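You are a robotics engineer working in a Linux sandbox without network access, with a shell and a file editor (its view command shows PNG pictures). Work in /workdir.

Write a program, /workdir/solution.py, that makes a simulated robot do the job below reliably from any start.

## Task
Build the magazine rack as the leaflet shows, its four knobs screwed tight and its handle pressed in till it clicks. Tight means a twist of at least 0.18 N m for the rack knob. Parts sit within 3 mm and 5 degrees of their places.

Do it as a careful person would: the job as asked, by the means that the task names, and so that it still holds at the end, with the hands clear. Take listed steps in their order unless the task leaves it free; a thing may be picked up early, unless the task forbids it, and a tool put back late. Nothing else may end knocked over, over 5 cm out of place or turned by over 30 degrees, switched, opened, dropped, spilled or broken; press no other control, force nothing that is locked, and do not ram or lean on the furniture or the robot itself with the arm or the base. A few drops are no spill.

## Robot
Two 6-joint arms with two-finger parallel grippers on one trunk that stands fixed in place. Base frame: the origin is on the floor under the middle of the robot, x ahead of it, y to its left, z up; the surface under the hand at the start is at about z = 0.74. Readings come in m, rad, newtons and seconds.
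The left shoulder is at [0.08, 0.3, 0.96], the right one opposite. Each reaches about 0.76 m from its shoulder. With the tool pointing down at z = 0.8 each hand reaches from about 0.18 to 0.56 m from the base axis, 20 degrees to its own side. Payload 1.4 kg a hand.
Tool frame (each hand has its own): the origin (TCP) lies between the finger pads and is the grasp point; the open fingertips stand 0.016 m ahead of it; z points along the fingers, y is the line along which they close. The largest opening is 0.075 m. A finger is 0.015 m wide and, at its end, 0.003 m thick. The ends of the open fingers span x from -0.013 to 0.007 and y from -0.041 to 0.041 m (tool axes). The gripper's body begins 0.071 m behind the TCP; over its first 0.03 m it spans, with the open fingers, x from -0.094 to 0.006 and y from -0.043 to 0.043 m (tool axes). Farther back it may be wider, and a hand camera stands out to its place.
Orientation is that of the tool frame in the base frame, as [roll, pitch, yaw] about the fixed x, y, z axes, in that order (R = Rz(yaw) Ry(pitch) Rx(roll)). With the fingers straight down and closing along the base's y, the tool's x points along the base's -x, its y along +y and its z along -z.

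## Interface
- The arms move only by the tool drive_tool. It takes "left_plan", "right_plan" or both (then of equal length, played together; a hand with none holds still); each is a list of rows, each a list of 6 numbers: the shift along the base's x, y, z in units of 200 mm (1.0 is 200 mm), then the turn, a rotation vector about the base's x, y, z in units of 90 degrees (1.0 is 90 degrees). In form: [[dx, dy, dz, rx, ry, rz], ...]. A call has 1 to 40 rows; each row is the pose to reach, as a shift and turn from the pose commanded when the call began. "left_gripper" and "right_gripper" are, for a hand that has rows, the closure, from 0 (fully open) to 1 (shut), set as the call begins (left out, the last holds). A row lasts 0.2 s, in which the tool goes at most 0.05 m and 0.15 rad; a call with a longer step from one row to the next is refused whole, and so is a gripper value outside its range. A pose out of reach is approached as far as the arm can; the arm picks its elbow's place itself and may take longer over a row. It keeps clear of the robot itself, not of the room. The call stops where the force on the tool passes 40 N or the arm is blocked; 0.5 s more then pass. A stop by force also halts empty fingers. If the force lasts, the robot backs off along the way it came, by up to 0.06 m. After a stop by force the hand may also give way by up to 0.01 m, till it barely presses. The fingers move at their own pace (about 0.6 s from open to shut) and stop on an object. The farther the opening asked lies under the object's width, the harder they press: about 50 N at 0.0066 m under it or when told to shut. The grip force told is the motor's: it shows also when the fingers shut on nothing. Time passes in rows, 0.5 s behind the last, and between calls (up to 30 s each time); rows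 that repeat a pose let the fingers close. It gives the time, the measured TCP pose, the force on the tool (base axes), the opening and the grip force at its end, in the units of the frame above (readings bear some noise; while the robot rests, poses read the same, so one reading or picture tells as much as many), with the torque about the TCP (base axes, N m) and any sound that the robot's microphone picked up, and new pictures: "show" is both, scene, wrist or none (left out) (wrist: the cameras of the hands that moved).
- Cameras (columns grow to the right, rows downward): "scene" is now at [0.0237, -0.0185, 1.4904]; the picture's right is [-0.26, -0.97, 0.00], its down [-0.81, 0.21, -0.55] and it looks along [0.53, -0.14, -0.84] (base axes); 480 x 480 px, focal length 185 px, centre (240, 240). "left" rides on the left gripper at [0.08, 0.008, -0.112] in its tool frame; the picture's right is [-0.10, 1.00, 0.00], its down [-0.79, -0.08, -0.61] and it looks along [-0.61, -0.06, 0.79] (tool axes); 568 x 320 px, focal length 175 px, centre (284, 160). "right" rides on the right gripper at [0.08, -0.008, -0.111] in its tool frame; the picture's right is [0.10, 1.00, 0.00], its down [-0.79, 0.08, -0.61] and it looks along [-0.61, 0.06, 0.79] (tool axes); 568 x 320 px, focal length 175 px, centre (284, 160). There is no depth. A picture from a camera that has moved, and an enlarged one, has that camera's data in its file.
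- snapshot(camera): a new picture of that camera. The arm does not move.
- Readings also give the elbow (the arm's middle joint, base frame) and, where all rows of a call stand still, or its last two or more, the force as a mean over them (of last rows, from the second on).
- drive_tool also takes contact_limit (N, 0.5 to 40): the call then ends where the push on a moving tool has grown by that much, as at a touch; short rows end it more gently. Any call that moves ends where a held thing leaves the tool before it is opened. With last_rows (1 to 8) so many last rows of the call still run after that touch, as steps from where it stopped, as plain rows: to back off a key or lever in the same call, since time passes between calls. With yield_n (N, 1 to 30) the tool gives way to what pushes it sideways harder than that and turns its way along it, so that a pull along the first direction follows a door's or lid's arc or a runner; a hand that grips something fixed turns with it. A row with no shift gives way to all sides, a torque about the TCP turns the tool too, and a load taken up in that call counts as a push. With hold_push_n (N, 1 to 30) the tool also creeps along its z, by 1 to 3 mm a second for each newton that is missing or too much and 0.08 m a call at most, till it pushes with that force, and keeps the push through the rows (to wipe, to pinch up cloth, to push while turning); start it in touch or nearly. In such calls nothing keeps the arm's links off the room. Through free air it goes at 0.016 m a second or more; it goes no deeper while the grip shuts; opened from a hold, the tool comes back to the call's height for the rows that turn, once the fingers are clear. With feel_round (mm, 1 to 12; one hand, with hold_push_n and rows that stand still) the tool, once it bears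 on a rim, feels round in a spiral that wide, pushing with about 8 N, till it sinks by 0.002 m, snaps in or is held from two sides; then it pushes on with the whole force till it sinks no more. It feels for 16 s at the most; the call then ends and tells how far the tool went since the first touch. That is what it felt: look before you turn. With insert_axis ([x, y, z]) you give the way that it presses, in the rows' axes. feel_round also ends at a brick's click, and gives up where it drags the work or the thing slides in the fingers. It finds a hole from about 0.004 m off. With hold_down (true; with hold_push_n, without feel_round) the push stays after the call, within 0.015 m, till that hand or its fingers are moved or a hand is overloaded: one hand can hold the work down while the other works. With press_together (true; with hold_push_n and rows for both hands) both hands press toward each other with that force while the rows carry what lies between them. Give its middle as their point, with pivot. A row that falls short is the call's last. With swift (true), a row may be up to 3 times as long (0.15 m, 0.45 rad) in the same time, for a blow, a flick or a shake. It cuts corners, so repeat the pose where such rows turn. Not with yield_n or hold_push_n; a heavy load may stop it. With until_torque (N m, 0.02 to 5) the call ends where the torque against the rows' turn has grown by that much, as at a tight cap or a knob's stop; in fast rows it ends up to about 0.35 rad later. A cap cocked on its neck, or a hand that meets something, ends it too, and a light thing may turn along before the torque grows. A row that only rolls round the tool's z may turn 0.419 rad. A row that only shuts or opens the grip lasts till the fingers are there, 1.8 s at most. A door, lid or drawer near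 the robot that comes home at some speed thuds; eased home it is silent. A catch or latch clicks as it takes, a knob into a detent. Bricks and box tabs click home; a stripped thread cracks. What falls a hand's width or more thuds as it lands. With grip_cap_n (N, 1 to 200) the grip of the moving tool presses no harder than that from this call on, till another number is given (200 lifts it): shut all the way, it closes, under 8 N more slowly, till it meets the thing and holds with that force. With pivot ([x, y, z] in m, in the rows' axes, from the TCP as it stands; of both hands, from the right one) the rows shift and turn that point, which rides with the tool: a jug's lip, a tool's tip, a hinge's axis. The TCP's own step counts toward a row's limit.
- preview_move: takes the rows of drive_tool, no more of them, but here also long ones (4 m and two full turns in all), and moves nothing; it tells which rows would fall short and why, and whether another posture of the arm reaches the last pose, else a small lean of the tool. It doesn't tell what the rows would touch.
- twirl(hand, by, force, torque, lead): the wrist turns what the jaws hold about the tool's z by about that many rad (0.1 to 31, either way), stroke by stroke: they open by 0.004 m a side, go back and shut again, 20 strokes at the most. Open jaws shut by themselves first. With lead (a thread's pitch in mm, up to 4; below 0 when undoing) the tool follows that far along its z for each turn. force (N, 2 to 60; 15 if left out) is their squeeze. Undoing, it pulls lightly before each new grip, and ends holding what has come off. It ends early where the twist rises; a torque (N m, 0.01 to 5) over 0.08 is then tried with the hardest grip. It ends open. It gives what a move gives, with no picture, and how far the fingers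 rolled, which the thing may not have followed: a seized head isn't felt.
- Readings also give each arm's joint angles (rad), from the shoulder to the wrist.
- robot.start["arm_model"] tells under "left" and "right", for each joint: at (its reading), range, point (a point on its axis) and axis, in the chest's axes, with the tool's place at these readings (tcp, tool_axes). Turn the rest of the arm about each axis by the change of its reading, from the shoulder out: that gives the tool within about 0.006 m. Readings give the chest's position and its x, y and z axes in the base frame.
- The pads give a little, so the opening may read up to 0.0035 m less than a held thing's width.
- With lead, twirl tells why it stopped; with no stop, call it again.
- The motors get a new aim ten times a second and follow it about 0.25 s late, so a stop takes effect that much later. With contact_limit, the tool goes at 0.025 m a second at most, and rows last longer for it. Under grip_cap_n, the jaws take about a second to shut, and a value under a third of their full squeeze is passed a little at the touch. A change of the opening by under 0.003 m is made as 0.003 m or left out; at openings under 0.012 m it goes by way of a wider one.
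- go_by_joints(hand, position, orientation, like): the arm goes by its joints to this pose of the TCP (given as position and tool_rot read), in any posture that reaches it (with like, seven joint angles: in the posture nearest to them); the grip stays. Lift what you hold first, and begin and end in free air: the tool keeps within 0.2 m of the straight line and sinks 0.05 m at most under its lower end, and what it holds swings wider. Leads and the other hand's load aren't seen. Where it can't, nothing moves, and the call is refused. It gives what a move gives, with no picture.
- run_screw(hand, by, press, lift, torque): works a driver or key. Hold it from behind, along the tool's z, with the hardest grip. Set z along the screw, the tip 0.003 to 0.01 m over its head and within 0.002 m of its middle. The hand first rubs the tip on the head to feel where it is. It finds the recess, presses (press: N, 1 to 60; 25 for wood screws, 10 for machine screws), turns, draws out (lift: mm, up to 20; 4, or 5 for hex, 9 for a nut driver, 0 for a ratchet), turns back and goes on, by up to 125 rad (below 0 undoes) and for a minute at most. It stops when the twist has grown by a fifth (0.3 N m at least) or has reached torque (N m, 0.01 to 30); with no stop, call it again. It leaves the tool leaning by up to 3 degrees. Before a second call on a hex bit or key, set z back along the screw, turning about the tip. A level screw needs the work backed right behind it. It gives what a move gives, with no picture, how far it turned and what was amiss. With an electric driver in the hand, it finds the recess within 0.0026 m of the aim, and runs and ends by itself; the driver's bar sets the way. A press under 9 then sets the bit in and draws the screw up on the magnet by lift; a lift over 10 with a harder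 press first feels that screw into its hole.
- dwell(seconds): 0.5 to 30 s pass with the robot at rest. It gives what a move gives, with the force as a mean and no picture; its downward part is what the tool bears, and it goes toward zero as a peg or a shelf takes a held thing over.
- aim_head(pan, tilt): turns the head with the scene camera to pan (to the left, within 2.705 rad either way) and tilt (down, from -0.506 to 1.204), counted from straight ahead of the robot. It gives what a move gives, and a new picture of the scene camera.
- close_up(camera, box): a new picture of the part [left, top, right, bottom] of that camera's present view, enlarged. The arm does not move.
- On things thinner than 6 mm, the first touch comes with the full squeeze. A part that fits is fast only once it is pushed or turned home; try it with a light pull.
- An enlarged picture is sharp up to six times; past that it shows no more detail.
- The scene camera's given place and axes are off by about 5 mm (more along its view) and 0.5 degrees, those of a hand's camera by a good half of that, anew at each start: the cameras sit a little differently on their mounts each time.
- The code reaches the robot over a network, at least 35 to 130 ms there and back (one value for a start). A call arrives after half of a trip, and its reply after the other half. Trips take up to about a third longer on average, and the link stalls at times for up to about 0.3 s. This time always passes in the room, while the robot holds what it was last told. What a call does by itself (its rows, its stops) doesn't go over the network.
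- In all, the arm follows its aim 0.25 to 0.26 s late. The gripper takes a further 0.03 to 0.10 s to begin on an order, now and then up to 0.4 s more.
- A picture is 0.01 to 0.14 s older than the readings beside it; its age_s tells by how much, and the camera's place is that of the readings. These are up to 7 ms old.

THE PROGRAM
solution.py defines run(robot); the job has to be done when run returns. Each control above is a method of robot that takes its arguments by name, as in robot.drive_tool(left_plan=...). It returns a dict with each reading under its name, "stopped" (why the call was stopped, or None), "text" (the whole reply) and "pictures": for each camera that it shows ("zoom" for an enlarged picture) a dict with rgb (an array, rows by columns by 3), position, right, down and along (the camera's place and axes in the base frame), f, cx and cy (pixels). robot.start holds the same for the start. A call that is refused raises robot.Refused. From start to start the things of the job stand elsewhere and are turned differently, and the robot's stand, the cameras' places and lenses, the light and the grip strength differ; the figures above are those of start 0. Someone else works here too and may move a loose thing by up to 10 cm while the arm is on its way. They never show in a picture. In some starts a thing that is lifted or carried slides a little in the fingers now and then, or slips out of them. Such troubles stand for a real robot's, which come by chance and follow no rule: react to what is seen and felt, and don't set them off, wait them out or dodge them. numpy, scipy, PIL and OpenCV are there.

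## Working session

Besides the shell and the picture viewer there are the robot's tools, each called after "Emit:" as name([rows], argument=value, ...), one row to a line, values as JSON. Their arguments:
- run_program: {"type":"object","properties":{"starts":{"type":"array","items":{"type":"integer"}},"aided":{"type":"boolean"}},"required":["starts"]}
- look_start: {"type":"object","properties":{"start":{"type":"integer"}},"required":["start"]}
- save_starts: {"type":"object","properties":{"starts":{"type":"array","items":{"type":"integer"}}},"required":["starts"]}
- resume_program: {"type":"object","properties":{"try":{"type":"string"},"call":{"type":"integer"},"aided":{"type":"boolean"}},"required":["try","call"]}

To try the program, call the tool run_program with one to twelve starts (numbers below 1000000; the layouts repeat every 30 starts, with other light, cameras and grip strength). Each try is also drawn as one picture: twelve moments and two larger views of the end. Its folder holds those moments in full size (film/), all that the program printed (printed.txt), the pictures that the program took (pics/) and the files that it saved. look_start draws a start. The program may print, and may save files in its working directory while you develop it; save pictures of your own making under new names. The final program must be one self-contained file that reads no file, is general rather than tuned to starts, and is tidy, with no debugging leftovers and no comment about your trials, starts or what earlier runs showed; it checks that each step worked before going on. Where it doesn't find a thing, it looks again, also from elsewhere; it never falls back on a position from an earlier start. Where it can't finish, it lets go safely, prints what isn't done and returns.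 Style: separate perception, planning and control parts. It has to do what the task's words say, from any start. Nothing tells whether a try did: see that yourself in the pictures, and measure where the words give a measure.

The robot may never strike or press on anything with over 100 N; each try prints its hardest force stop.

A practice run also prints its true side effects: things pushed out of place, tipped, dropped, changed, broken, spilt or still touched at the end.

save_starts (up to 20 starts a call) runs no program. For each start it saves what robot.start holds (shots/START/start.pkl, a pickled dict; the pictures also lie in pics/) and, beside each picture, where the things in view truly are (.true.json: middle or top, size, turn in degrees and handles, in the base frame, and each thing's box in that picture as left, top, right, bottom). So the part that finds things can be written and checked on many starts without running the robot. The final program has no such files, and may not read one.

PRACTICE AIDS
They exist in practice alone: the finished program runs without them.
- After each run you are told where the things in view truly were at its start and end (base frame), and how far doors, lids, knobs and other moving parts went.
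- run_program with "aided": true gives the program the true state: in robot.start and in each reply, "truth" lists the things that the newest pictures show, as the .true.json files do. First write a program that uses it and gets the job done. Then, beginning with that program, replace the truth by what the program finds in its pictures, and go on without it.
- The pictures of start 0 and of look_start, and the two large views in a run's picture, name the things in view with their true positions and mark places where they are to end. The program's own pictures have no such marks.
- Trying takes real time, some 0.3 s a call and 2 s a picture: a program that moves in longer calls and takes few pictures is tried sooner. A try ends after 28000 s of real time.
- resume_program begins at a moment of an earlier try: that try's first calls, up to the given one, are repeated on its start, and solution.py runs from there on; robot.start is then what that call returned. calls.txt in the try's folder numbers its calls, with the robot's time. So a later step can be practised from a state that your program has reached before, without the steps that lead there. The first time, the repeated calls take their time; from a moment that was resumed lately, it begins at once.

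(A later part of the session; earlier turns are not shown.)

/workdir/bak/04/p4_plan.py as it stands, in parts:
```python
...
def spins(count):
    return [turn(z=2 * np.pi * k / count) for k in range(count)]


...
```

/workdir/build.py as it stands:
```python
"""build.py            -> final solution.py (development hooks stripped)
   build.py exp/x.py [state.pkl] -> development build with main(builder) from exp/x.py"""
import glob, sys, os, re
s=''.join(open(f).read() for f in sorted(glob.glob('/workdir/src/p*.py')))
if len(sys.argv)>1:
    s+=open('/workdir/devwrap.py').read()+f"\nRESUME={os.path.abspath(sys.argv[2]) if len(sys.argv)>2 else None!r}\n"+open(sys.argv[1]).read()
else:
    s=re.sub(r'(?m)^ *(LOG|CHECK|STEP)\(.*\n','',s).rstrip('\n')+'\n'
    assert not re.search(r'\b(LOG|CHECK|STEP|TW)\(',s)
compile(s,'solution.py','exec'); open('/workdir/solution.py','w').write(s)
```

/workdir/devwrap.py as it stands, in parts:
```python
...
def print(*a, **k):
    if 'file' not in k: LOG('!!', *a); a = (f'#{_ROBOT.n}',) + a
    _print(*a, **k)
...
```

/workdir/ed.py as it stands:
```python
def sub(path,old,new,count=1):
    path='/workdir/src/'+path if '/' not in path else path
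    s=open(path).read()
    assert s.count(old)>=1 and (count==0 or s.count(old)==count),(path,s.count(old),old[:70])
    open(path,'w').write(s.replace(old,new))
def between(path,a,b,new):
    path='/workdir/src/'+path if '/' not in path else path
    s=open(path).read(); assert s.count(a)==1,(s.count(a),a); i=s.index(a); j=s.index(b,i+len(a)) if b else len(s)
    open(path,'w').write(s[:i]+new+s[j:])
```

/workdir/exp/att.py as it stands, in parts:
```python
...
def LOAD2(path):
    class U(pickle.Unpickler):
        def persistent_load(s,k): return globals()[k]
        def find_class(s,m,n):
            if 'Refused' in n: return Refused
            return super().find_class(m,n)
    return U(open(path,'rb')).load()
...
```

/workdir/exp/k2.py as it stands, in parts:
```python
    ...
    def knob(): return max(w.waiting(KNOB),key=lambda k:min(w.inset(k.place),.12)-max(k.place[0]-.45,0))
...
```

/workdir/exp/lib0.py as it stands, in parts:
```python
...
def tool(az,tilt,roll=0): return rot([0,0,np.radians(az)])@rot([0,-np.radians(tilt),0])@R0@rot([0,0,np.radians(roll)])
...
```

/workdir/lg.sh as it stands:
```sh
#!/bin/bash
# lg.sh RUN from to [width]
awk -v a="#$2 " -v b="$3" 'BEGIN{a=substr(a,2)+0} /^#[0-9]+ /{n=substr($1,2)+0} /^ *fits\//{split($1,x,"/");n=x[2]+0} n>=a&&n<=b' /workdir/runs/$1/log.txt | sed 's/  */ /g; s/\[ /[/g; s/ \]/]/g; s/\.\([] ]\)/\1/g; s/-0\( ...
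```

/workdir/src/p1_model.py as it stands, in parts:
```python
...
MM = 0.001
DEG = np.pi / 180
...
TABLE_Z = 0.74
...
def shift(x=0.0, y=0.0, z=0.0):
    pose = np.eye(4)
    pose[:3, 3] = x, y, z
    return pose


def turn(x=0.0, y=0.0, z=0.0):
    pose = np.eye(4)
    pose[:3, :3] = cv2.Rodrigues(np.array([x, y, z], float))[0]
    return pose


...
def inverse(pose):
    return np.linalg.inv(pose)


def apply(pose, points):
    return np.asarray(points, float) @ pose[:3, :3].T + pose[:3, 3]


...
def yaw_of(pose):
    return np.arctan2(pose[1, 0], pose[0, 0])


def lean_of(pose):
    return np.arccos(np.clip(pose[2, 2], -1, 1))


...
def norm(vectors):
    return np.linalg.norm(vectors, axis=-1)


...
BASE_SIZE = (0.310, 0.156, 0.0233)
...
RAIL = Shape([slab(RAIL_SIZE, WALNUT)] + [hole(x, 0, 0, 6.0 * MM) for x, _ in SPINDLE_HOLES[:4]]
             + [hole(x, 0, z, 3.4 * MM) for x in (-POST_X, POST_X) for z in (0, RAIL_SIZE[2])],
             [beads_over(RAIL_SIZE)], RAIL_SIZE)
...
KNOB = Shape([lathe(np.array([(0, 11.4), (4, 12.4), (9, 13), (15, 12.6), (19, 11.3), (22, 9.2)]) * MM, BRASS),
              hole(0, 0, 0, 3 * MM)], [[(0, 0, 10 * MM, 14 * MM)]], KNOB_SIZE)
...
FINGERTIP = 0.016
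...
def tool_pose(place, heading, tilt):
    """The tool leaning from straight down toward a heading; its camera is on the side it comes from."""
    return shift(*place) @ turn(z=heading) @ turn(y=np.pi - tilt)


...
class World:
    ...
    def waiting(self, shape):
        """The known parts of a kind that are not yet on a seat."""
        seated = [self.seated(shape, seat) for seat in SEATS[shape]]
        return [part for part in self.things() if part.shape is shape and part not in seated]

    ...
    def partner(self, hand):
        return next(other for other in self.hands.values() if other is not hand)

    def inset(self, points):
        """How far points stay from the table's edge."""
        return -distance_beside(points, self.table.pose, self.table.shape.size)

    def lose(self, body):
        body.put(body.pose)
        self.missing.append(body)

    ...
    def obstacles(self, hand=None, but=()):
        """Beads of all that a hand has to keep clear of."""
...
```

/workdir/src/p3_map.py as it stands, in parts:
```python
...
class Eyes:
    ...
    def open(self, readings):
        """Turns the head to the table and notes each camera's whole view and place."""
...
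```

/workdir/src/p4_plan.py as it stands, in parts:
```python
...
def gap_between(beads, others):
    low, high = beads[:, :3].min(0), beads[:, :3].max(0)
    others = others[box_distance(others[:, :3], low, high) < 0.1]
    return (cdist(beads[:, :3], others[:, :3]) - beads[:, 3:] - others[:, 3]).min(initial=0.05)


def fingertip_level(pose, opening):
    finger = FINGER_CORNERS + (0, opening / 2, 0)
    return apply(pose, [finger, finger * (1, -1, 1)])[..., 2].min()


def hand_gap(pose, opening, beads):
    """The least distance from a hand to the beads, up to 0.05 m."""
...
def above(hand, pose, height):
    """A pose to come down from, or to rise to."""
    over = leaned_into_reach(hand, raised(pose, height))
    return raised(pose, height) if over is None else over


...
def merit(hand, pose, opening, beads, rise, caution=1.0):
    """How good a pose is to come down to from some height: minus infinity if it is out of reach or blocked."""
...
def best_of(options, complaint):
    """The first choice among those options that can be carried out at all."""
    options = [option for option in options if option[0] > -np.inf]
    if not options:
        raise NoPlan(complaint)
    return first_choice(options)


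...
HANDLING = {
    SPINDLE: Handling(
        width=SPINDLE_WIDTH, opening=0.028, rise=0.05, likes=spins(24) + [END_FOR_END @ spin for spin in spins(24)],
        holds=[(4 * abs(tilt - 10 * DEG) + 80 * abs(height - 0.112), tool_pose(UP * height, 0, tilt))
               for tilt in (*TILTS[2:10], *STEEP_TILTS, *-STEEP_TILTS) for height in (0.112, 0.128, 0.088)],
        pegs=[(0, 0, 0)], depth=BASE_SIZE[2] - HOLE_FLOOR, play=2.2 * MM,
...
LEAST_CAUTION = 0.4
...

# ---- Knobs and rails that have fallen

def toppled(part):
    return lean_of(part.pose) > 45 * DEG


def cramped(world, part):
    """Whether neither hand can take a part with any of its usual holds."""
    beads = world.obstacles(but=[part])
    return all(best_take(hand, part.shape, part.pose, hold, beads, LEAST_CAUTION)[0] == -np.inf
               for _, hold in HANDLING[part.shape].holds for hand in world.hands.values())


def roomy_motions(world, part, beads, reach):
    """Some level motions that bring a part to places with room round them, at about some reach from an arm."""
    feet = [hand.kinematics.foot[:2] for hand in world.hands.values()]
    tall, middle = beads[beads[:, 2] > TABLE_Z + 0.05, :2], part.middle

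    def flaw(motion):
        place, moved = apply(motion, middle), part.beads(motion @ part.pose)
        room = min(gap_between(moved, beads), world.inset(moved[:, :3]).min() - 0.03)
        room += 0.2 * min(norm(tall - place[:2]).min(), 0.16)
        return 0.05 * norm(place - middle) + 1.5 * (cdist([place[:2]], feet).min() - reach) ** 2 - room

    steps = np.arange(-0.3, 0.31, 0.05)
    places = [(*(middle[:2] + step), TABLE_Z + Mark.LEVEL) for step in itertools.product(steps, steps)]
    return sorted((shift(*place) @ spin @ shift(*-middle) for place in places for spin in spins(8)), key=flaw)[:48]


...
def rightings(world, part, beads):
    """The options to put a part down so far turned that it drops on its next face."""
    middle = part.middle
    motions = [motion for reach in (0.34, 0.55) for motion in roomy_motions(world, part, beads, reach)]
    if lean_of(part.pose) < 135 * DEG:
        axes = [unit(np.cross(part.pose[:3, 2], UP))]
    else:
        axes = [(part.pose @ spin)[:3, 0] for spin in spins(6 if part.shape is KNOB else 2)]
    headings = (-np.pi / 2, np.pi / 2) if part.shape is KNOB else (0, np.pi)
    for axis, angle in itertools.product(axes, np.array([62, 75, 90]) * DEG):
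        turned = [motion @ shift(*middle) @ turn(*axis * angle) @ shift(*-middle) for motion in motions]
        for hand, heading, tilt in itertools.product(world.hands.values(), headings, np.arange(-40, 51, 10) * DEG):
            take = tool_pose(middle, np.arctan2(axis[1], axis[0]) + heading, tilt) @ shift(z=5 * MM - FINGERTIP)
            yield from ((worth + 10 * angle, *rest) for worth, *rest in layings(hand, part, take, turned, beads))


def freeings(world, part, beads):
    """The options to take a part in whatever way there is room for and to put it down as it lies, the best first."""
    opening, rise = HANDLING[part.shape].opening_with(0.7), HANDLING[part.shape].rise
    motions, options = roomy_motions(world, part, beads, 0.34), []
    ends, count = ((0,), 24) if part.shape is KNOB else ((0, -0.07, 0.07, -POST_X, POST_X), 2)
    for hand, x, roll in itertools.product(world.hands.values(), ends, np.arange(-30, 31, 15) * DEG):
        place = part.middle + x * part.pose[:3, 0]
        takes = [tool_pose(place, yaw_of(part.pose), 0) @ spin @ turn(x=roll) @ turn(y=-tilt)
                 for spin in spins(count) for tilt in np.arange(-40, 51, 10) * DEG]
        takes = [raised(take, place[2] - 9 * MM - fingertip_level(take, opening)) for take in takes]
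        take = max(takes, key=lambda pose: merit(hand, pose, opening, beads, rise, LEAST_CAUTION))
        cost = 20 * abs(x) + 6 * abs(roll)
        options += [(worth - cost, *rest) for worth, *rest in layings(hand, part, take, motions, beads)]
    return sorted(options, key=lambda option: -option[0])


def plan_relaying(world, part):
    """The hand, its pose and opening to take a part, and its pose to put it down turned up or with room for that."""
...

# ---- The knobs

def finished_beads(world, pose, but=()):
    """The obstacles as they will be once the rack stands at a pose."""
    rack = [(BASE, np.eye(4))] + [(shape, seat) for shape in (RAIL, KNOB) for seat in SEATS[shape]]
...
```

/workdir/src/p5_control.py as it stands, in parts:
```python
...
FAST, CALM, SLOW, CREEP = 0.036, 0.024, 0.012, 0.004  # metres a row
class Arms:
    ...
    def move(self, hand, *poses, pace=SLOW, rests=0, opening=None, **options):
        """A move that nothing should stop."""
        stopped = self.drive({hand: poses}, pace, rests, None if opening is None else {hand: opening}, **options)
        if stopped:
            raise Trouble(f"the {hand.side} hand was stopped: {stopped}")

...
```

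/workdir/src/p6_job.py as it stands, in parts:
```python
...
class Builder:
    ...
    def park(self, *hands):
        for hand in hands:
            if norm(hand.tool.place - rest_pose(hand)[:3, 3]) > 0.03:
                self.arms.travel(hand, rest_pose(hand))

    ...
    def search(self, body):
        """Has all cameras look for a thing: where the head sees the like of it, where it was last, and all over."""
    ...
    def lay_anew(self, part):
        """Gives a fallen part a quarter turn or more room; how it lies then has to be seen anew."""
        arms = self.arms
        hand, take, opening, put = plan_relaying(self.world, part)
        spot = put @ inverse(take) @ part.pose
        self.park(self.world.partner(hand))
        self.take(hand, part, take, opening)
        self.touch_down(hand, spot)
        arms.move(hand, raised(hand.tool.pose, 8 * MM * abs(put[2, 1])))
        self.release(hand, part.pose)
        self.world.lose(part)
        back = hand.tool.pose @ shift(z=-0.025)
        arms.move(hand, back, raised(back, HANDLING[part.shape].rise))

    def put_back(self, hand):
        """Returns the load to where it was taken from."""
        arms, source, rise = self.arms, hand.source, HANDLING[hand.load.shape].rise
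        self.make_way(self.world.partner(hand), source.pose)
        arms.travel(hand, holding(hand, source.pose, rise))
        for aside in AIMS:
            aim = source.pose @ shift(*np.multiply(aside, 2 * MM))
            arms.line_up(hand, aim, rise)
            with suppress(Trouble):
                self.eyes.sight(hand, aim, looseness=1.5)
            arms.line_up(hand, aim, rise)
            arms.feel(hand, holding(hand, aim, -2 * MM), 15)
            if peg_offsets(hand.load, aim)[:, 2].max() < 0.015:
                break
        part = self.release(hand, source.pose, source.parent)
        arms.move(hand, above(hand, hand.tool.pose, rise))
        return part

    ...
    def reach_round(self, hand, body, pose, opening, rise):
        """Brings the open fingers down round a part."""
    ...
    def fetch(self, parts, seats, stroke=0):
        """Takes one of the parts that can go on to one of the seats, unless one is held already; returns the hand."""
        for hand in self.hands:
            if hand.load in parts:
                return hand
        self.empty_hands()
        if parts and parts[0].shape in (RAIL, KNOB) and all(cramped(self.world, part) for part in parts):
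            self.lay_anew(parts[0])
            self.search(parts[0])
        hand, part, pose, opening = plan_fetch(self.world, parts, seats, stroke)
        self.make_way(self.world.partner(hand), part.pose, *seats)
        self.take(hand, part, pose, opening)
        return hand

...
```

```bash
cd /workdir; cat > /tmp/e.py <<'E'
from ed import *
between('p4_plan.py','def roomy_motions(','    steps = np.arange(-0.3, 0.31','''def room_round(world, part, motion, beads):
    """How freely a part would lie after a motion; tall things count from farther off."""
    place, moved = apply(motion, part.middle), part.beads(motion @ part.pose)
    tall = beads[beads[:, 2] > TABLE_Z + 0.05, :2]
    room = min(gap_between(moved, beads), world.inset(moved[:, :3]).min() - 0.03)
    return room + 0.2 * min(norm(tall - place[:2]).min(), 0.16)


def roomy_motions(world, part, beads, reach):
    """Some level motions that bring a part to places with room round them, at about some reach from an arm."""
    feet, middle = [hand.kinematics.foot[:2] for hand in world.hands.values()], part.middle

    def flaw(motion):
        place = apply(motion, middle)
        stretch = cdist([place[:2]], feet).min() - reach
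        return 0.05 * norm(place - middle) + 1.5 * stretch ** 2 - room_round(world, part, motion, beads)

''')
sub('p4_plan.py','np.arange(-30, 31, 15) * DEG):\n        place = part.middle','np.arange(-20, 21, 10) * DEG):\n        place = part.middle')
sub('p4_plan.py','''        takes = [tool_pose(place, yaw_of(part.pose), 0) @ spin @ turn(x=roll) @ turn(y=-tilt)
''','''        takes = [tool_pose(place, yaw_of(part.pose), 0) @ spin @ turn(x=roll) @ BY_THE_TIPS @ turn(y=-tilt)
''')
sub('p4_plan.py','+ heading, tilt) @ shift(z=5 * MM - FINGERTIP)','+ heading, tilt) @ BY_THE_TIPS')
sub('p4_plan.py','''# ---- Knobs and rails that have fallen

''','''# ---- Knobs and rails that have fallen

BY_THE_TIPS = shift(z=5 * MM - FINGERTIP)


''')
sub('p4_plan.py','''

# ---- The knobs
''','''

def plan_nudge(world, knob):
    """The hand and the two poses between which its shut fingers push a knob off what it lies against."""
    beads, options = world.obstacles(but=[knob]), []
    ways = [spin[:3, 0] for spin in spins(36)]
    rooms = [room_round(world, knob, shift(*0.04 * way), beads) for way in ways]
    for hand, (way, room), roll in itertools.product(world.hands.values(), zip(ways, rooms), (-30, -20, 0, 20, 30)):
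        behind = tool_pose(knob.middle - 0.027 * way, np.arctan2(way[1], way[0]), 0) @ turn(x=roll * DEG)
        for start in (behind @ turn(y=-tilt * DEG) @ spin @ BY_THE_TIPS for tilt in (0, 25) for spin in spins(2)):
            end = shift(*0.06 * way) @ start
            worth = min(merit(hand, pose, 0, beads, HANDLING[KNOB].rise, LEAST_CAUTION) for pose in (start, end))
            if hand_gap(start, 0, knob.beads()) > 2 * MM:
                options.append((worth + 300 * room, hand, start, end))
    return best_of(options, "a knob lies where no finger gets at it")


# ---- The knobs
''')
between('p6_job.py','''        arms = self.arms
        hand, take, opening, put = plan_relaying(self.world, part)
''','''        spot = put @''','''        arms = self.arms
        try:
            hand, take, opening, put = plan_relaying(self.world, part)
        except NoPlan:
            if part.shape is not KNOB:
                raise
            self.nudge(part)
            return
''')
sub('p6_job.py','''    def put_back(self, hand):''','''    def nudge(self, knob):
        """Pushes a knob that cannot be gripped toward the open."""
        hand, start, end = plan_nudge(self.world, knob)
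        self.park(self.world.partner(hand))
        hand.tried.append(start)
        self.reach_round(hand, knob, start, 0, HANDLING[KNOB].rise)
        self.world.lose(knob)
        self.arms.move(hand, end @ inverse(start) @ hand.tool.pose, pace=CREEP)
        self.arms.move(hand, above(hand, hand.tool.pose, HANDLING[KNOB].rise))

    def put_back(self, hand):''')
between('p6_job.py','''        if parts and parts[0].shape in (RAIL, KNOB) and all(cramped''','''        hand, part, pose, opening = plan_fetch''','''        for _ in range(3 if parts and parts[0].shape in (RAIL, KNOB) else 0):
            if not all(cramped(self.world, part) for part in parts):
                break
            self.lay_anew(parts[0])
            self.search(parts[0])
''')
E
./py /tmp/e.py; cat > /tmp/t.py <<'E'
NOMAIN=1
exec(open('exp/att.py').read())
for d in ['031_start120','031_start122','031_start127','031_start134','031_start132','030_start125','030_start134','030_start130']:
    f=max(glob.glob(f'runs/{d}/state_*'),key=lambda f:int(f.split('_')[-1][:-4]))
    b=LOAD2(f); w=b.world; B=inverse(w.base.pose)
    k=min(w.waiting(KNOB),key=lambda k:norm(k.place-w.base.place)); t=time.time()
    o=f'{f[5:]} {(apply(B,k.middle)*1000).round()} {lean_of(k.pose)/DEG:.0f} cramped {cramped(w,k)}'
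    try: h,take,op,put=plan_relaying(w,k); o+=f' take {take[:3,2].round(2)}'
    except NoPlan:
        try: h,s,e=plan_nudge(w,k); o+=f' nudge {h.side} z{s[:3,2].round(2)} x{s[:3,0].round(1)} {((B@e-B@s)[:3,3]*1000).round()} gap {hand_gap(s,0,w.obstacles(but=[k]))*1000:.1f} tip {(fingertip_level(s,0)-TABLE_Z)*1000:.1f}'
        except NoPlan: o+=' NONE'
    print(o,round(time.time()-t))
E
./py /tmp/t.py
```

```text
031_start120/state_732.pkl [-118.  -91.   11.] 0 cramped True nudge right z[-0.37  0.49 -0.78] x[0.4 0.9 0.4] [59. -9.  0.] gap 3.4 tip 3.7 6
031_start122/state_539.pkl [-62. -91.  13.] 180 cramped True nudge right z[-0.31  0.42 -0.85] x[-0.1 -0.9 -0.4] [60. -1.  0.] gap 6.3 tip 4.8 8
031_start127/state_851.pkl [-115.  -94.   11.] 0 cramped True nudge right z[-0.37  0.49 -0.78] x[-0.4 -0.9 -0.4] [59. -9.  0.] gap 5.1 tip 3.4 7
031_start134/state_560.pkl [-102.  -93.   13.] 90 cramped True nudge right z[-0.31  0.42 -0.85] x[-0.1 -0.9 -0.4] [60. -0.  0.] gap 8.7 tip 5.2 6
031_start132/state_542.pkl [-35. -92.  14.] 90 cramped True nudge right z[-0.38  0.36 -0.85] x[-0.   0.9  0.4] [59. 10.  0.] gap 11.7 tip 6.6 6
030_start125/state_593.pkl [-33. -93.  14.] 90 cramped True nudge right z[-0.37  0.49 -0.78] x[-0.4 -0.9 -0.4] [ 59. -10.   0.] gap 1.6 tip 6.1 7
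030_start134/state_662.pkl [-87. -37.  11.] 0 cramped True NONE 8
030_start130/state_1427.pkl [-114.  -94.   11.] 0 cramped True nudge right z[-0.37  0.49 -0.78] x[-0.4 -0.9 -0.4] [59. -9.  0.] gap 4.6 tip 3.3 7
```

```bash
cd /workdir; sed -i 's/worth + 300 \* room/worth + 1000 * room/' src/p4_plan.py; cat > /tmp/t2.py <<'E'
NOMAIN=1
exec(open('exp/att.py').read())
b=LOAD2('runs/031_start132/state_542.pkl'); w=b.world; B=w.base.pose
k=min(w.waiting(KNOB),key=lambda k:norm(k.place-w.base.place))
print('table edge',w.inset(apply(B,(0,.078,0))))
for y in eval(sys.argv[1]):
    o=f'{y:6.3f} '
    for x in (-.169,-.13,-.08,0):
        on=abs(x)<.15 and abs(y)<.075
        k.put(B@shift(x,y,on*BASE_SIZE[2]))
        if not cramped(w,k): o+='grip   '; continue
        try: plan_relaying(w,k); o+='free   '
        except NoPlan:
            try: h,s,e=plan_nudge(w,k); d=(inverse(B)@(e-s))[:3,3]; o+=f'n{np.arctan2(d[1],d[0])/DEG:<6.0f}'
            except NoPlan: o+='NONE   '
    print(o,flush=True)
E
pkill -f exp/dry.py; (./py /tmp/t2.py "[-.12,-.092,-.02,.02,.092]" & ./py /tmp/t2.py "[-.105,-.038,0,.038,.11]"; wait) | sort -n
```

```text
-0.120 grip   grip   grip   grip   
-0.105 grip   free   free   free   
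-0.092 grip   free   n-1    n9     
-0.038 grip   NONE   NONE   NONE   
-0.020 grip   NONE   NONE   NONE   
 0.000 grip   grip   NONE   NONE   
table edge 0.009573017715570287
table edge 0.009573017715570287
 0.020 grip   NONE   NONE   NONE   
 0.038 grip   NONE   NONE   NONE   
 0.092 grip   n-161  n-171  n-11   
 0.110 grip   free   free   free   
```

```bash
cd /workdir; ./py build.py exp/inj.py
```

```text
(no output)
```

Emit:
run_program(starts=[120,122,127,132,134], aided=true)

```text
start 120: the program ran to its end; ended at 2208 s after 1335 calls; force stops 1, the hardest at 40 N; side effects: none; picture: runs/032_start120/film.png
truly, at the start (base frame, m): magazine rack base middle [0.455, -0.1, 0.823], turned -90.0 degrees; spindle middle [0.506, 0.286, 0.817], turned -128.0 degrees; spindle middle [0.476, 0.248, 0.817], turned -128.0 degrees; spindle middle [0.447, 0.211, 0.817], turned -128.0 degrees; spindle middle [0.417, 0.173, 0.817], turned -128.0 degrees; spindle middle [0.553, 0.249, 0.817], turned -128.0 degrees; spindle middle [0.523, 0.211, 0.817], turned -128.0 degrees; spindle middle [0.494, 0.173, 0.817], turned -128.0 degrees; spindle middle [0.464, 0.136, 0.817], turned -128.0 degrees; rack rail middle [0.422, -0.305, 0.75], turned 1.0 degrees; rack rail middle [0.471, -0.379, 0.75], turned 0.0 degrees; rack knob middle [0.304, 0.178, 0.751], turned 12.0 degrees; rack knob middle [0.298, 0.074, 0.751], turned 49.0 degrees; rack knob middle [0.309, -0.1, 0.751], turned 73.0 degrees; rack knob middle [0.619, -0.15, 0.751], turned -166.0 degrees; rack handle middle [0.509, -0.458, 0.861], turned -8.0 degrees
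truly, at the end (base frame, m): magazine rack base middle [0.339, -0.056, 0.823], turned -90.0 degrees; spindle middle [0.282, -0.137, 0.818], turned 135.0 degrees; spindle middle [0.282, -0.084, 0.818], turned -165.0 degrees; spindle middle [0.397, 0.025, 0.818], turned -120.0 degrees; spindle middle [0.398, -0.083, 0.818], turned -105.0 degrees; spindle middle [0.281, 0.024, 0.818], turned 165.0 degrees; spindle middle [0.281, -0.03, 0.818], turned -60.0 degrees; spindle middle [0.397, -0.029, 0.818], turned -60.0 degrees; spindle middle [0.398, -0.137, 0.818], turned -165.0 degrees; rack rail middle [0.397, -0.056, 0.887], turned 90.0 degrees; rack rail middle [0.282, -0.057, 0.887], turned 90.0 degrees; rack knob middle [0.282, -0.191, 0.914], turned -108.0 degrees; rack knob middle [0.397, 0.079, 0.914], turned 42.0 degrees; rack knob middle [0.281, 0.079, 0.914], turned -175.0 degrees; rack knob middle [0.398, -0.191, 0.914], turned 150.0 degrees; rack handle middle [0.509, -0.458, 0.861], turned -8.0 degrees
inject rail 418
inject knob 543
inject knob 628
#925 Trouble while trying to screw a knob tight: no knob can be brought to its place.
#1071 Trouble while trying to screw a knob tight: no knob can be brought to its place.
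#1108 Trouble while trying to screw a knob tight: the left hand was stopped: stopped in row 5 (left hand): the force on the tool passed its limit at 40 N (the readings are from after the stop); the commanded pose is now the measured one.

start 122: the program ran to its end; ended at 1450 s after 1046 calls; force stops 2, the hardest at 40 N; side effects: none; picture: runs/032_start122/film.png
truly, at the start (base frame, m): magazine rack base middle [0.569, 0.012, 0.823], turned -84.0 degrees; spindle middle [0.455, 0.385, 0.817], turned -122.0 degrees; spindle middle [0.429, 0.345, 0.817], turned -122.0 degrees; spindle middle [0.403, 0.304, 0.817], turned -122.0 degrees; spindle middle [0.378, 0.264, 0.817], turned -122.0 degrees; spindle middle [0.505, 0.353, 0.817], turned -122.0 degrees; spindle middle [0.48, 0.313, 0.817], turned -122.0 degrees; spindle middle [0.454, 0.272, 0.817], turned -122.0 degrees; spindle middle [0.428, 0.232, 0.817], turned -122.0 degrees; rack rail middle [0.459, -0.191, 0.75], turned -2.0 degrees; rack rail middle [0.468, -0.271, 0.75], turned -2.0 degrees; rack knob middle [0.422, -0.098, 0.751], turned 84.0 degrees; rack knob middle [0.395, -0.032, 0.751], turned 111.0 degrees; rack knob middle [0.336, 0.058, 0.751], turned -169.0 degrees; rack knob middle [0.369, -0.098, 0.751], turned -89.0 degrees; rack handle middle [0.486, -0.381, 0.861], turned 21.0 degrees
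truly, at the end (base frame, m): magazine rack base middle [0.34, 0.002, 0.823], turned -90.0 degrees; spindle middle [0.282, -0.079, 0.818], turned 136.0 degrees; spindle middle [0.282, -0.025, 0.818], turned -166.0 degrees; spindle middle [0.397, 0.083, 0.818], turned -121.0 degrees; spindle middle [0.398, -0.025, 0.818], turned -44.0 degrees; spindle middle [0.282, 0.029, 0.818], turned -166.0 degrees; spindle middle [0.281, 0.083, 0.818], turned 149.0 degrees; spindle middle [0.398, 0.029, 0.818], turned -57.0 degrees; spindle middle [0.398, -0.079, 0.818], turned 180.0 degrees; rack rail middle [0.397, 0.001, 0.887], turned 91.0 degrees; rack rail middle [0.282, 0.002, 0.887], turned 90.0 degrees; rack knob middle [0.397, 0.137, 0.914], turned 52.0 degrees; rack knob middle [0.281, 0.136, 0.914], turned 91.0 degrees; rack knob middle [0.398, -0.133, 0.914], turned 120.0 degrees; rack knob middle [0.282, -0.134, 0.914], turned -30.0 degrees; rack handle middle [0.486, -0.381, 0.861], turned 21.0 degrees
inject rail 446
inject knob 593
inject knob 786
#833 Trouble while trying to turn a knob up: the knob slipped out of the fingers.
#863 Trouble while trying to turn a knob up: the knob is no longer where it was.
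#919 Trouble while trying to turn a knob up: the fingers missed the knob.

start 127: the program ran to its end; ended at 889 s after 729 calls; force stops 0; side effects: none; picture: runs/032_start127/film.png
truly, at the start (base frame, m): magazine rack base middle [0.495, -0.099, 0.823], turned -103.0 degrees; spindle middle [0.405, 0.272, 0.817], turned -59.0 degrees; spindle middle [0.43, 0.231, 0.817], turned -59.0 degrees; spindle middle [0.454, 0.189, 0.817], turned -59.0 degrees; spindle middle [0.479, 0.148, 0.817], turned -59.0 degrees; spindle middle [0.457, 0.303, 0.817], turned -59.0 degrees; spindle middle [0.481, 0.261, 0.817], turned -59.0 degrees; spindle middle [0.506, 0.22, 0.817], turned -59.0 degrees; spindle middle [0.53, 0.179, 0.817], turned -59.0 degrees; rack rail middle [0.55, -0.333, 0.75], turned 1.0 degrees; rack rail middle [0.428, -0.385, 0.75], turned -2.0 degrees; rack knob middle [0.33, 0.076, 0.751], turned -119.0 degrees; rack knob middle [0.297, 0.176, 0.751], turned 47.0 degrees; rack knob middle [0.284, -0.021, 0.751], turned 93.0 degrees; rack knob middle [0.342, -0.023, 0.751], turned -79.0 degrees; rack handle middle [0.534, -0.458, 0.861], turned -5.0 degrees
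truly, at the end (base frame, m): magazine rack base middle [0.331, -0.013, 0.823], turned -92.0 degrees; spindle middle [0.271, -0.092, 0.818], turned -152.0 degrees; spindle middle [0.39, 0.013, 0.818], turned -47.0 degrees; spindle middle [0.389, -0.041, 0.818], turned -46.0 degrees; spindle middle [0.387, -0.095, 0.818], turned -106.0 degrees; spindle middle [0.275, 0.07, 0.818], turned -152.0 degrees; spindle middle [0.274, 0.016, 0.818], turned -47.0 degrees; spindle middle [0.273, -0.038, 0.818], turned -46.0 degrees; spindle middle [0.391, 0.067, 0.818], turned -122.0 degrees; rack rail middle [0.39, -0.014, 0.887], turned 88.0 degrees; rack rail middle [0.274, -0.011, 0.887], turned 88.0 degrees; rack knob middle [0.393, 0.121, 0.914], turned -153.0 degrees; rack knob middle [0.277, 0.124, 0.914], turned -105.0 degrees; rack knob middle [0.27, -0.146, 0.914], turned 174.0 degrees; rack knob middle [0.386, -0.149, 0.914], turned 177.0 degrees; rack handle middle [0.534, -0.458, 0.861], turned -5.0 degrees
inject knob 512
inject knob 586

start 132: the program ran to its end; ended at 1325 s after 962 calls; force stops 0; side effects: none; picture: runs/032_start132/film.png
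truly, at the start (base frame, m): magazine rack base middle [0.571, -0.061, 0.823], turned -108.0 degrees; spindle middle [0.484, 0.331, 0.817], turned -115.0 degrees; spindle middle [0.464, 0.287, 0.817], turned -115.0 degrees; spindle middle [0.444, 0.244, 0.817], turned -115.0 degrees; spindle middle [0.424, 0.2, 0.817], turned -115.0 degrees; spindle middle [0.539, 0.306, 0.817], turned -115.0 degrees; spindle middle [0.519, 0.262, 0.817], turned -115.0 degrees; spindle middle [0.499, 0.219, 0.817], turned -115.0 degrees; spindle middle [0.479, 0.175, 0.817], turned -115.0 degrees; rack rail middle [0.492, -0.264, 0.75], turned 2.0 degrees; rack rail middle [0.533, -0.333, 0.75], turned 1.0 degrees; rack knob middle [0.392, 0.044, 0.751], turned -57.0 degrees; rack knob middle [0.327, 0.002, 0.751], turned 68.0 degrees; rack knob middle [0.316, 0.125, 0.751], turned -82.0 degrees; rack knob middle [0.39, -0.139, 0.751], turned -54.0 degrees; rack handle middle [0.59, -0.421, 0.861], turned 12.0 degrees
truly, at the end (base frame, m): magazine rack base middle [0.375, -0.029, 0.823], turned -88.0 degrees; spindle middle [0.317, -0.004, 0.818], turned -118.0 degrees; spindle middle [0.32, -0.112, 0.818], turned -103.0 degrees; spindle middle [0.433, -0.001, 0.818], turned -44.0 degrees; spindle middle [0.434, -0.055, 0.818], turned -163.0 degrees; spindle middle [0.315, 0.05, 0.818], turned 152.0 degrees; spindle middle [0.318, -0.058, 0.818], turned -58.0 degrees; spindle middle [0.431, 0.053, 0.818], turned -119.0 degrees; spindle middle [0.436, -0.109, 0.818], turned -163.0 degrees; rack rail middle [0.434, -0.027, 0.887], turned 91.0 degrees; rack rail middle [0.318, -0.031, 0.887], turned 92.0 degrees; rack knob middle [0.43, 0.107, 0.914], turned -35.0 degrees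; rack knob middle [0.321, -0.166, 0.914], turned -167.0 degrees; rack knob middle [0.314, 0.104, 0.914], turned 0.0 degrees; rack knob middle [0.437, -0.163, 0.914], turned -86.0 degrees; rack handle middle [0.59, -0.421, 0.861], turned 12.0 degrees
#33 Trouble while trying to place the base: the knob is no longer where it was.
#102 Trouble while trying to place the base: the knob slipped out of the fingers.
inject knob 601
inject knob 726

start 134: the program ran to its end; ended at 1658 s after 1083 calls; force stops 0; side effects: none; picture: runs/032_start134/film.png
truly, at the start (base frame, m): magazine rack base middle [0.525, -0.063, 0.823], turned -94.0 degrees; spindle middle [0.46, 0.359, 0.817], turned -96.0 degrees; spindle middle [0.455, 0.311, 0.817], turned -96.0 degrees; spindle middle [0.45, 0.263, 0.817], turned -96.0 degrees; spindle middle [0.445, 0.215, 0.817], turned -96.0 degrees; spindle middle [0.52, 0.352, 0.817], turned -96.0 degrees; spindle middle [0.515, 0.304, 0.817], turned -96.0 degrees; spindle middle [0.509, 0.257, 0.817], turned -96.0 degrees; spindle middle [0.504, 0.209, 0.817], turned -96.0 degrees; rack rail middle [0.466, -0.278, 0.75], turned -2.0 degrees; rack rail middle [0.495, -0.327, 0.75], turned 0.0 degrees; rack knob middle [0.578, 0.133, 0.751], turned -122.0 degrees; rack knob middle [0.38, -0.156, 0.751], turned 93.0 degrees; rack knob middle [0.396, -0.1, 0.751], turned -98.0 degrees; rack knob middle [0.333, -0.211, 0.751], turned 47.0 degrees; rack handle middle [0.507, -0.457, 0.861], turned 34.0 degrees
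truly, at the end (base frame, m): magazine rack base middle [0.358, 0.002, 0.823], turned -82.0 degrees; spindle middle [0.304, -0.033, 0.818], turned -97.0 degrees; spindle middle [0.312, -0.087, 0.818], turned -97.0 degrees; spindle middle [0.411, 0.037, 0.818], turned -37.0 degrees; spindle middle [0.419, -0.017, 0.818], turned -52.0 degrees; spindle middle [0.289, 0.074, 0.818], turned 173.0 degrees; spindle middle [0.297, 0.02, 0.818], turned -52.0 degrees; spindle middle [0.404, 0.09, 0.818], turned -112.0 degrees; spindle middle [0.426, -0.07, 0.818], turned -157.0 degrees; rack rail middle [0.414, 0.01, 0.887], turned 98.0 degrees; rack rail middle [0.3, -0.006, 0.887], turned 98.0 degrees; rack knob middle [0.282, 0.127, 0.914], turned 142.0 degrees; rack knob middle [0.319, -0.14, 0.914], turned -89.0 degrees; rack knob middle [0.396, 0.144, 0.914], turned 15.0 degrees; rack knob middle [0.434, -0.124, 0.914], turned 70.0 degrees; rack handle middle [0.507, -0.457, 0.861], turned 34.0 degrees
#373 Trouble while trying to set a rail: the rail is no longer where it was.
inject rail 430
inject knob 535
#649 Trouble while trying to turn a knob up: the left hand's camera does not show what it should.
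inject knob 854
#901 Trouble while trying to turn a knob up: the fingers missed the knob.
#962 Trouble while trying to turn a knob up: the fingers missed the knob.
```

```bash
cd /workdir; mkdir -p bak/10; cp src/*.py bak/10/; ./lg.sh 032_start134 560 655 175 | grep -v -E "attempt|site\[|^ fits" | sed -E 's/ T\[[^]]*\]//' | tail -48; echo; ./lg.sh 032_start120 1103 1110 175 | grep -v -E "attempt|site\["; ./lg.sh 032_start120 800 1340 | grep -A1 -E "attempt" | grep truth | awk '{print $4,$5,$6,$NF}' | tr '\n' ';'
```

```text
#577 761s R 2r [0.5 0.4 -4.4 0 -0.2 0.2] p[464.7 -146.7 765.2] F[-2.1 -0.4 1.4] w0.0 g39 
#578 765s R 15r [10.2 58.3 0.2 -0.1 0.1 0.2] p[475.9 -88.8 765.6] F[-9.6 -3.2 0.7] w0.0 g39 
#579 766s R 4r [0.7 -0.3 40.3 0.1 -0.4 0.2] p[476 -89.6 803.2] F[-0.3 -0.5 -1.8] w0.0 g40 
== checkpoint turn a knob up call 579 t=766
#580 772s R 22r [-261.5 -401 234.3 -26.4 3 -132] p[215.5 -488.9 1040.3] F[1 -1.6 1.6] w0.0 g40 
#583 778s L 24r [380.2 -423.4 -42.6 47.8 -31.7 -158.1] p[604.7 76.1 992.6] F[-6.7 2 -2.8] w27.5 g0 
#584 779s L 2r [0 0 0 0 0 0] p[604.7 75.6 992.8] F[-5 1.7 -1.3] w27.5 g0 
#586 785s R 24r [395.5 297.1 -42.5 -44.8 -19.5 148.8] p[608.8 -192.4 999.1] F[-7.1 -0.4 -1.5] w0.0 g39 
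 truth knob at [469 -49 754] err [-4.6 -12.9 -0.6] yaw 90.2/-89.0 tilt 90.0/90
#593 795s L 24r [-382.3 422.7 41.6 -47.8 31.9 158.2] p[225 499.3 1031.7] F[2.1 3.1 2.6] w27.5 g0 
#594 796s L 2r [0 0 0 0 0 0] p[224.7 499 1031.6] F[1.1 2.1 0.4] w27.5 g0 
#595 802s R 24r [-394.2 -300.4 41.4 44.6 18.9 -148.9] p[217.3 -492.6 1038.9] F[2.2 -2.1 2.5] w0.0 g39 
== checkpoint find a knob call 595 t=802
#596 814s R 20r [266.1 412 -234.4 34.6 37 -31.9] p[482.2 -78.8 802.6] F[2.8 0 0.9] w0.0 g39 
#599 815s R 3r [-3 -0.4 2.6 2.3 -3.9 0.1] p[478.2 -80.5 804.6] F[9.3 0.9 -3] w0.0 g39 
#600 817s R 4r [0.5 0.1 -34 -2.1 4.2 0.2] p[480.2 -79.1 772.9] F[-7.5 -1.2 1.7] w0.0 g39 
#603 818s R 2r [-0.9 -0.3 -5.8 -0.3 0.3 0.2] p[478.1 -79.6 768] F[0.5 0.9 2] w0.0 g39 
#604 819s R 2r [0.3 -0.2 -0.7 -0.2 0 0] p[478.9 -79.9 766.7] F[-6.1 -1.4 1.6] w0.0 g39 
#605 823s R 15r [-10.7 58.6 0 0 0.1 0.1] p[467.2 -24.1 767.6] F[-0.9 -1.5 2] w0.0 g39 
#606 824s R 4r [-0.5 -1.6 40.4 2.5 -4.3 0.1] p[466 -24.4 804.6] F[8.4 1.9 -2.2] w0.0 g39 
== checkpoint turn a knob up call 606 t=824
#607 832s R 24r [-252.2 -465.5 232.9 -36.4 -34.3 29.4] p[213.7 -489.3 1040.8] F[0.7 -1.1 2] w0.0 g39 
#610 838s L 24r [394.6 -357.6 -50.6 37.2 -18 -151.8] p[616.1 140.7 983.3] F[-6.6 1.2 -1] w27.5 g0 
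#612 844s R 24r [398.3 354.6 -43.5 -44.3 -19.8 149.4] p[611.1 -136.3 995.3] F[-6.6 -1.5 -2.1] w0.0 g39 
 truth knob at [471 -1 753] err [-7.3 -12.2 -0.2] yaw 89.2/85.0 tilt 90.0/90
#619 856s L 24r [-395.2 358.6 51.9 -36.9 17.8 151.9] p[223.2 499.8 1033.9] F[0.9 2.5 3.5] w27.5 g0 
#620 862s R 24r [-396.2 -356.9 43.4 44.5 18.8 -149.2] p[216.9 -492 1040.7] F[1.5 -1.8 1.5] w0.0 g40 
== checkpoint find a knob call 620 t=862
#621 878s R 21r [265.4 460.2 -235.4 37.9 34 -29.6] p[482.4 -33.2 805.2] F[-5.2 -1.5 0.7] w0.0 g39 
#624 880s R 4r [-1.7 0.8 -34.1 -2.6 5 -0.1] p[480.2 -30.8 771.4] F[-4.3 -1.9 1.7] w0.0 g39 
#627 882s R 2r [-2.7 1.1 -5.1 -0.3 0.2 0.4] p[478.9 -29.4 767.1] F[-5.7 -2.6 1.8] w0.0 g40 
#628 882s R 2r [-0.6 -0.4 -0.5 -0.2 0.1 0.1] p[476.1 -30.3 763.1] F[4.7 1.1 -1.5] w0.0 g39 
#629 885s R 15r [-11.7 58.4 -1.8 -0.1 0.3 0] p[468.5 2.8 764.8] F[-3.9 -2.9 1.1] w0.0 g39 right hand out of reach, approached as far as the arm can: row 
#630 887s R 5r [-0.1 -0.1 39.5 5.9 -8.1 -0.1] p[467.6 3.4 801.7] F[7.8 3.4 -2.1] w0.0 g39 
== checkpoint turn a knob up call 630 t=887
#631 894s R 24r [-186.5 -468.5 244.9 -36.2 -38.6 23] p[283.6 -465.5 1048.1] F[2.1 -1.9 3.1] w0.0 g39 
#632 896s R 4r [-66.5 -23.8 -8.2 -5.9 6.4 1.2] p[215.6 -488.1 1039.7] F[1.5 -2 1.7] w0.0 g39 
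#635 902s L 24r [405.9 -302.4 -50.8 36.9 -18.7 -151.8] p[628.5 198 983.9] F[-0.6 -0.8 1.5] w27.5 g0 
#637 909s R 24r [406.1 410.8 -43.7 -44 -20.3 149.2] p[621.1 -76.8 997.5] F[-8.5 -3.1 -1.8] w0.0 g40 
 truth knob at [483 55 754] err [-6.3 -12.6 -0.4] yaw 90.4/72.0 tilt 90.0/90
#644 920s L 24r [-406.7 301.9 50.9 -36.9 18.6 151.8] p[223 501 1033.9] F[1.3 1.5 1.7] w27.5 g0 
#645 926s R 24r [-406.5 -414.6 43.3 44.6 18.5 -149.6] p[215.5 -493.9 1039.7] F[2.4 -1.9 2.2] w0.0 g39 
== checkpoint find a knob call 645 t=926
#646 935s {left_gripper: 0.5} L 1r [0 0 0 0 0 0] p[222.3 500.3 1033.9] F[1.8 2.4 0.6] w37.5 g0 
#647 943s L 23r [267.2 -432 -226.8 -19.7 3 -142.8] p[483.5 71.9 803.6] F[2.4 -1.6 -2.3] w37.5 g0 
!! Trouble while trying to turn a knob up: the left hands camera does not show what it should.
#650 946s L 5r [-0.7 -0.4 48.6 -5.4 -9 0.1] p[502.8 64.5 859.1] F[6.7 -0.8 1.2] w37.3 g0 
#651 952s L 23r [-280.7 434.2 174.8 6.1 10 144.4] p[207 502.5 1030.5] F[2.1 2.8 1.3] w37.5 g0 

#1103 1740s L 4r [0.5 -0.1 -34.4 -0.1 0 0] p[436 -4.9 764] F[-2.1 0.7 3.3] T[0.27, -0.1, -0.05] w0.0 g38 
 fits/1105 0.3s [(320, 348), (211, 265)] left hand[-0.4 -0.8 -1.1 0.4 -0.1 0.1](0, 0) knob[-0.1 0 0 0 0 0](22, 33)~0.56
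#1106 1742s L 2r [-0.5 -0.6 -6.6 -0.2 0.2 0] p[435.4 -5.9 762.5] F[-1.6 1.3 12] T[1.14, -0.36, -0.16] w0.0 g38 
#1107 1743s L 2r [0.3 0.2 -6.4 -0.3 0.2 0] p[436.1 -6 762.4] F[4.2 -2 18.4] T[1.94, -0.5, -0.43] w0.0 g39 
#1108 1744s L 16r [-10.4 -59.3 0 -0.1 -0.2 0.1] p[429 -14.7 756.3] F[3.3 -1.1 0] T[-0.06, 0.06, -0.02] w0.0 g0 STOP row 5 (left hand): the force on the tool passed its limit a
!! Trouble while trying to screw a knob tight: the left hand was stopped: stopped in row 5 (left hand): the force on the tool passed its limit at 40 N (the readings are from a
#1109 1746s L 5r [-0.1 0.1 50 0 0 0] p[431 -15.3 802.1] F[0.4 -0.6 -2.4] T[-0.02, 0.03, 0.01] w0.0 g0 
#1110 1752s L 22r [-227.8 510.9 236.7 32.9 -33.5 -32.1] p[204.2 495.6 1041.5] F[1.1 2.3 2] T[0.02, -0.04, 0.03] w0.0 g0 
[439 -69 751] 0.0/0;[432 -28 751] 0.0/0;[430 21 751] 0.0/0;[431 -31 751] 0.0/0;[430 19 751] 0.0/0;[430 -30 751] 0.0/0;[434 18 751] 0.0/0;[431 -32 751] 0.0/0;[433 17 751] 0.0/0;[431 -33 751] 0.0/0;[434 17 751] 0.0/0;[430 -33 751] 0.0/0;[431 -36 751] 0.0/0;[430 13 751] 0.0/0;[430 -36 751] 0.0/0;[433 -86 751] 0.0/0;[435 -32 751] 0.0/0;[442 -85 751] 0.0/0;[449 -34 751] 0.0/0;
```

```bash
cd /workdir; cat > /tmp/e.py <<'E'
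from ed import *
between('p4_plan.py','def plan_nudge(','''

# ---- The knobs
''','''def plan_nudge(world, knob):
    """The hand and the two poses between which its shut fingers, passing off centre, wedge a knob toward the open."""
    beads, options = world.obstacles(but=[knob]), []
    for heading, side in itertools.product(spins(48), (-1, 1)):
        room = room_round(world, knob, shift(*apply(heading, (0.03, side * 0.015, 0))), beads)
        behind = tool_pose(knob.middle - apply(heading, (0.027, side * 5 * MM, 0)), yaw_of(heading), 0)
        for roll, tilt, spin in itertools.product((-30, -20, 0, 20, 30), (0, 25), spins(2)):
            start = behind @ turn(x=roll * DEG) @ turn(y=-tilt * DEG) @ spin @ BY_THE_TIPS
            end = shift(*0.06 * heading[:3, 0]) @ start
            for hand in world.hands.values() if hand_gap(start, 0, knob.beads()) > 2 * MM else []:
                worth = min(merit(hand, pose, 0, beads, HANDLING[KNOB].rise, LEAST_CAUTION) for pose in (start, end))
                options.append((worth + 1000 * room, hand, start, end))
    return best_of(options, "a knob lies where no finger gets at it")
''')
E
./py /tmp/e.py; sed -i "s/'030_start134',//" /tmp/t.py; ./py /tmp/t.py; ls runs/032_start120/state_[78]*; cat exp/all.py; cat build.py
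```

```text
031_start120/state_732.pkl [-118.  -91.   11.] 0 cramped True nudge right z[-0.31  0.42 -0.85] x[-0.1 -0.9 -0.4] [60.  1.  0.] gap 4.3 tip 3.0 8
031_start122/state_539.pkl [-62. -91.  13.] 180 cramped True nudge right z[-0.33  0.53 -0.78] x[-0.4 -0.8 -0.4] [ 58. -16.   0.] gap 1.7 tip 4.8 11
031_start127/state_851.pkl [-115.  -94.   11.] 0 cramped True nudge right z[-0.25  0.46 -0.85] x[-0.3 -0.9 -0.4] [60. -7.  0.] gap 2.5 tip 3.3 9
031_start134/state_560.pkl [-102.  -93.   13.] 90 cramped True nudge right z[-0.31  0.42 -0.85] x[-0.1 -0.9 -0.4] [60. -0.  0.] gap 3.8 tip 5.2 9
031_start132/state_542.pkl [-35. -92.  14.] 90 cramped True nudge right z[-0.31  0.42 -0.85] x[-0.1 -0.9 -0.4] [60. -1.  0.] gap 2.7 tip 6.0 9
030_start125/state_593.pkl [-33. -93.  14.] 90 cramped True nudge right z[-0.31  0.42 -0.85] x[-0.1 -0.9 -0.4] [60.  1.  0.] gap 3.7 tip 6.0 10
030_start130/state_1427.pkl [-114.  -94.   11.] 0 cramped True nudge right z[-0.25  0.46 -0.85] x[-0.3 -0.9 -0.4] [60. -7.  0.] gap 2.0 tip 3.2 10
runs/032_start120/state_714.pkl
runs/032_start120/state_730.pkl
runs/032_start120/state_770.pkl
def main(b):
    b.build(); b.eyes.view(b.eyes.scene); CHECK(b)
"""build.py            -> final solution.py (development hooks stripped)
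   build.py exp/x.py [state.pkl] -> development build with main(builder) from exp/x.py"""
import glob, sys, os, re
s=''.join(open(f).read() for f in sorted(glob.glob('/workdir/src/p*.py')))
if len(sys.argv)>1:
    s+=open('/workdir/devwrap.py').read()+f"\nRESUME={os.path.abspath(sys.argv[2]) if len(sys.argv)>2 else None!r}\n"+open(sys.argv[1]).read()
else:
    s=re.sub(r'(?m)^ *(LOG|CHECK|STEP)\(.*\n','',s).rstrip('\n')+'\n'
    assert not re.search(r'\b(LOG|CHECK|STEP|TW)\(',s)
compile(s,'solution.py','exec'); open('/workdir/solution.py','w').write(s)
```

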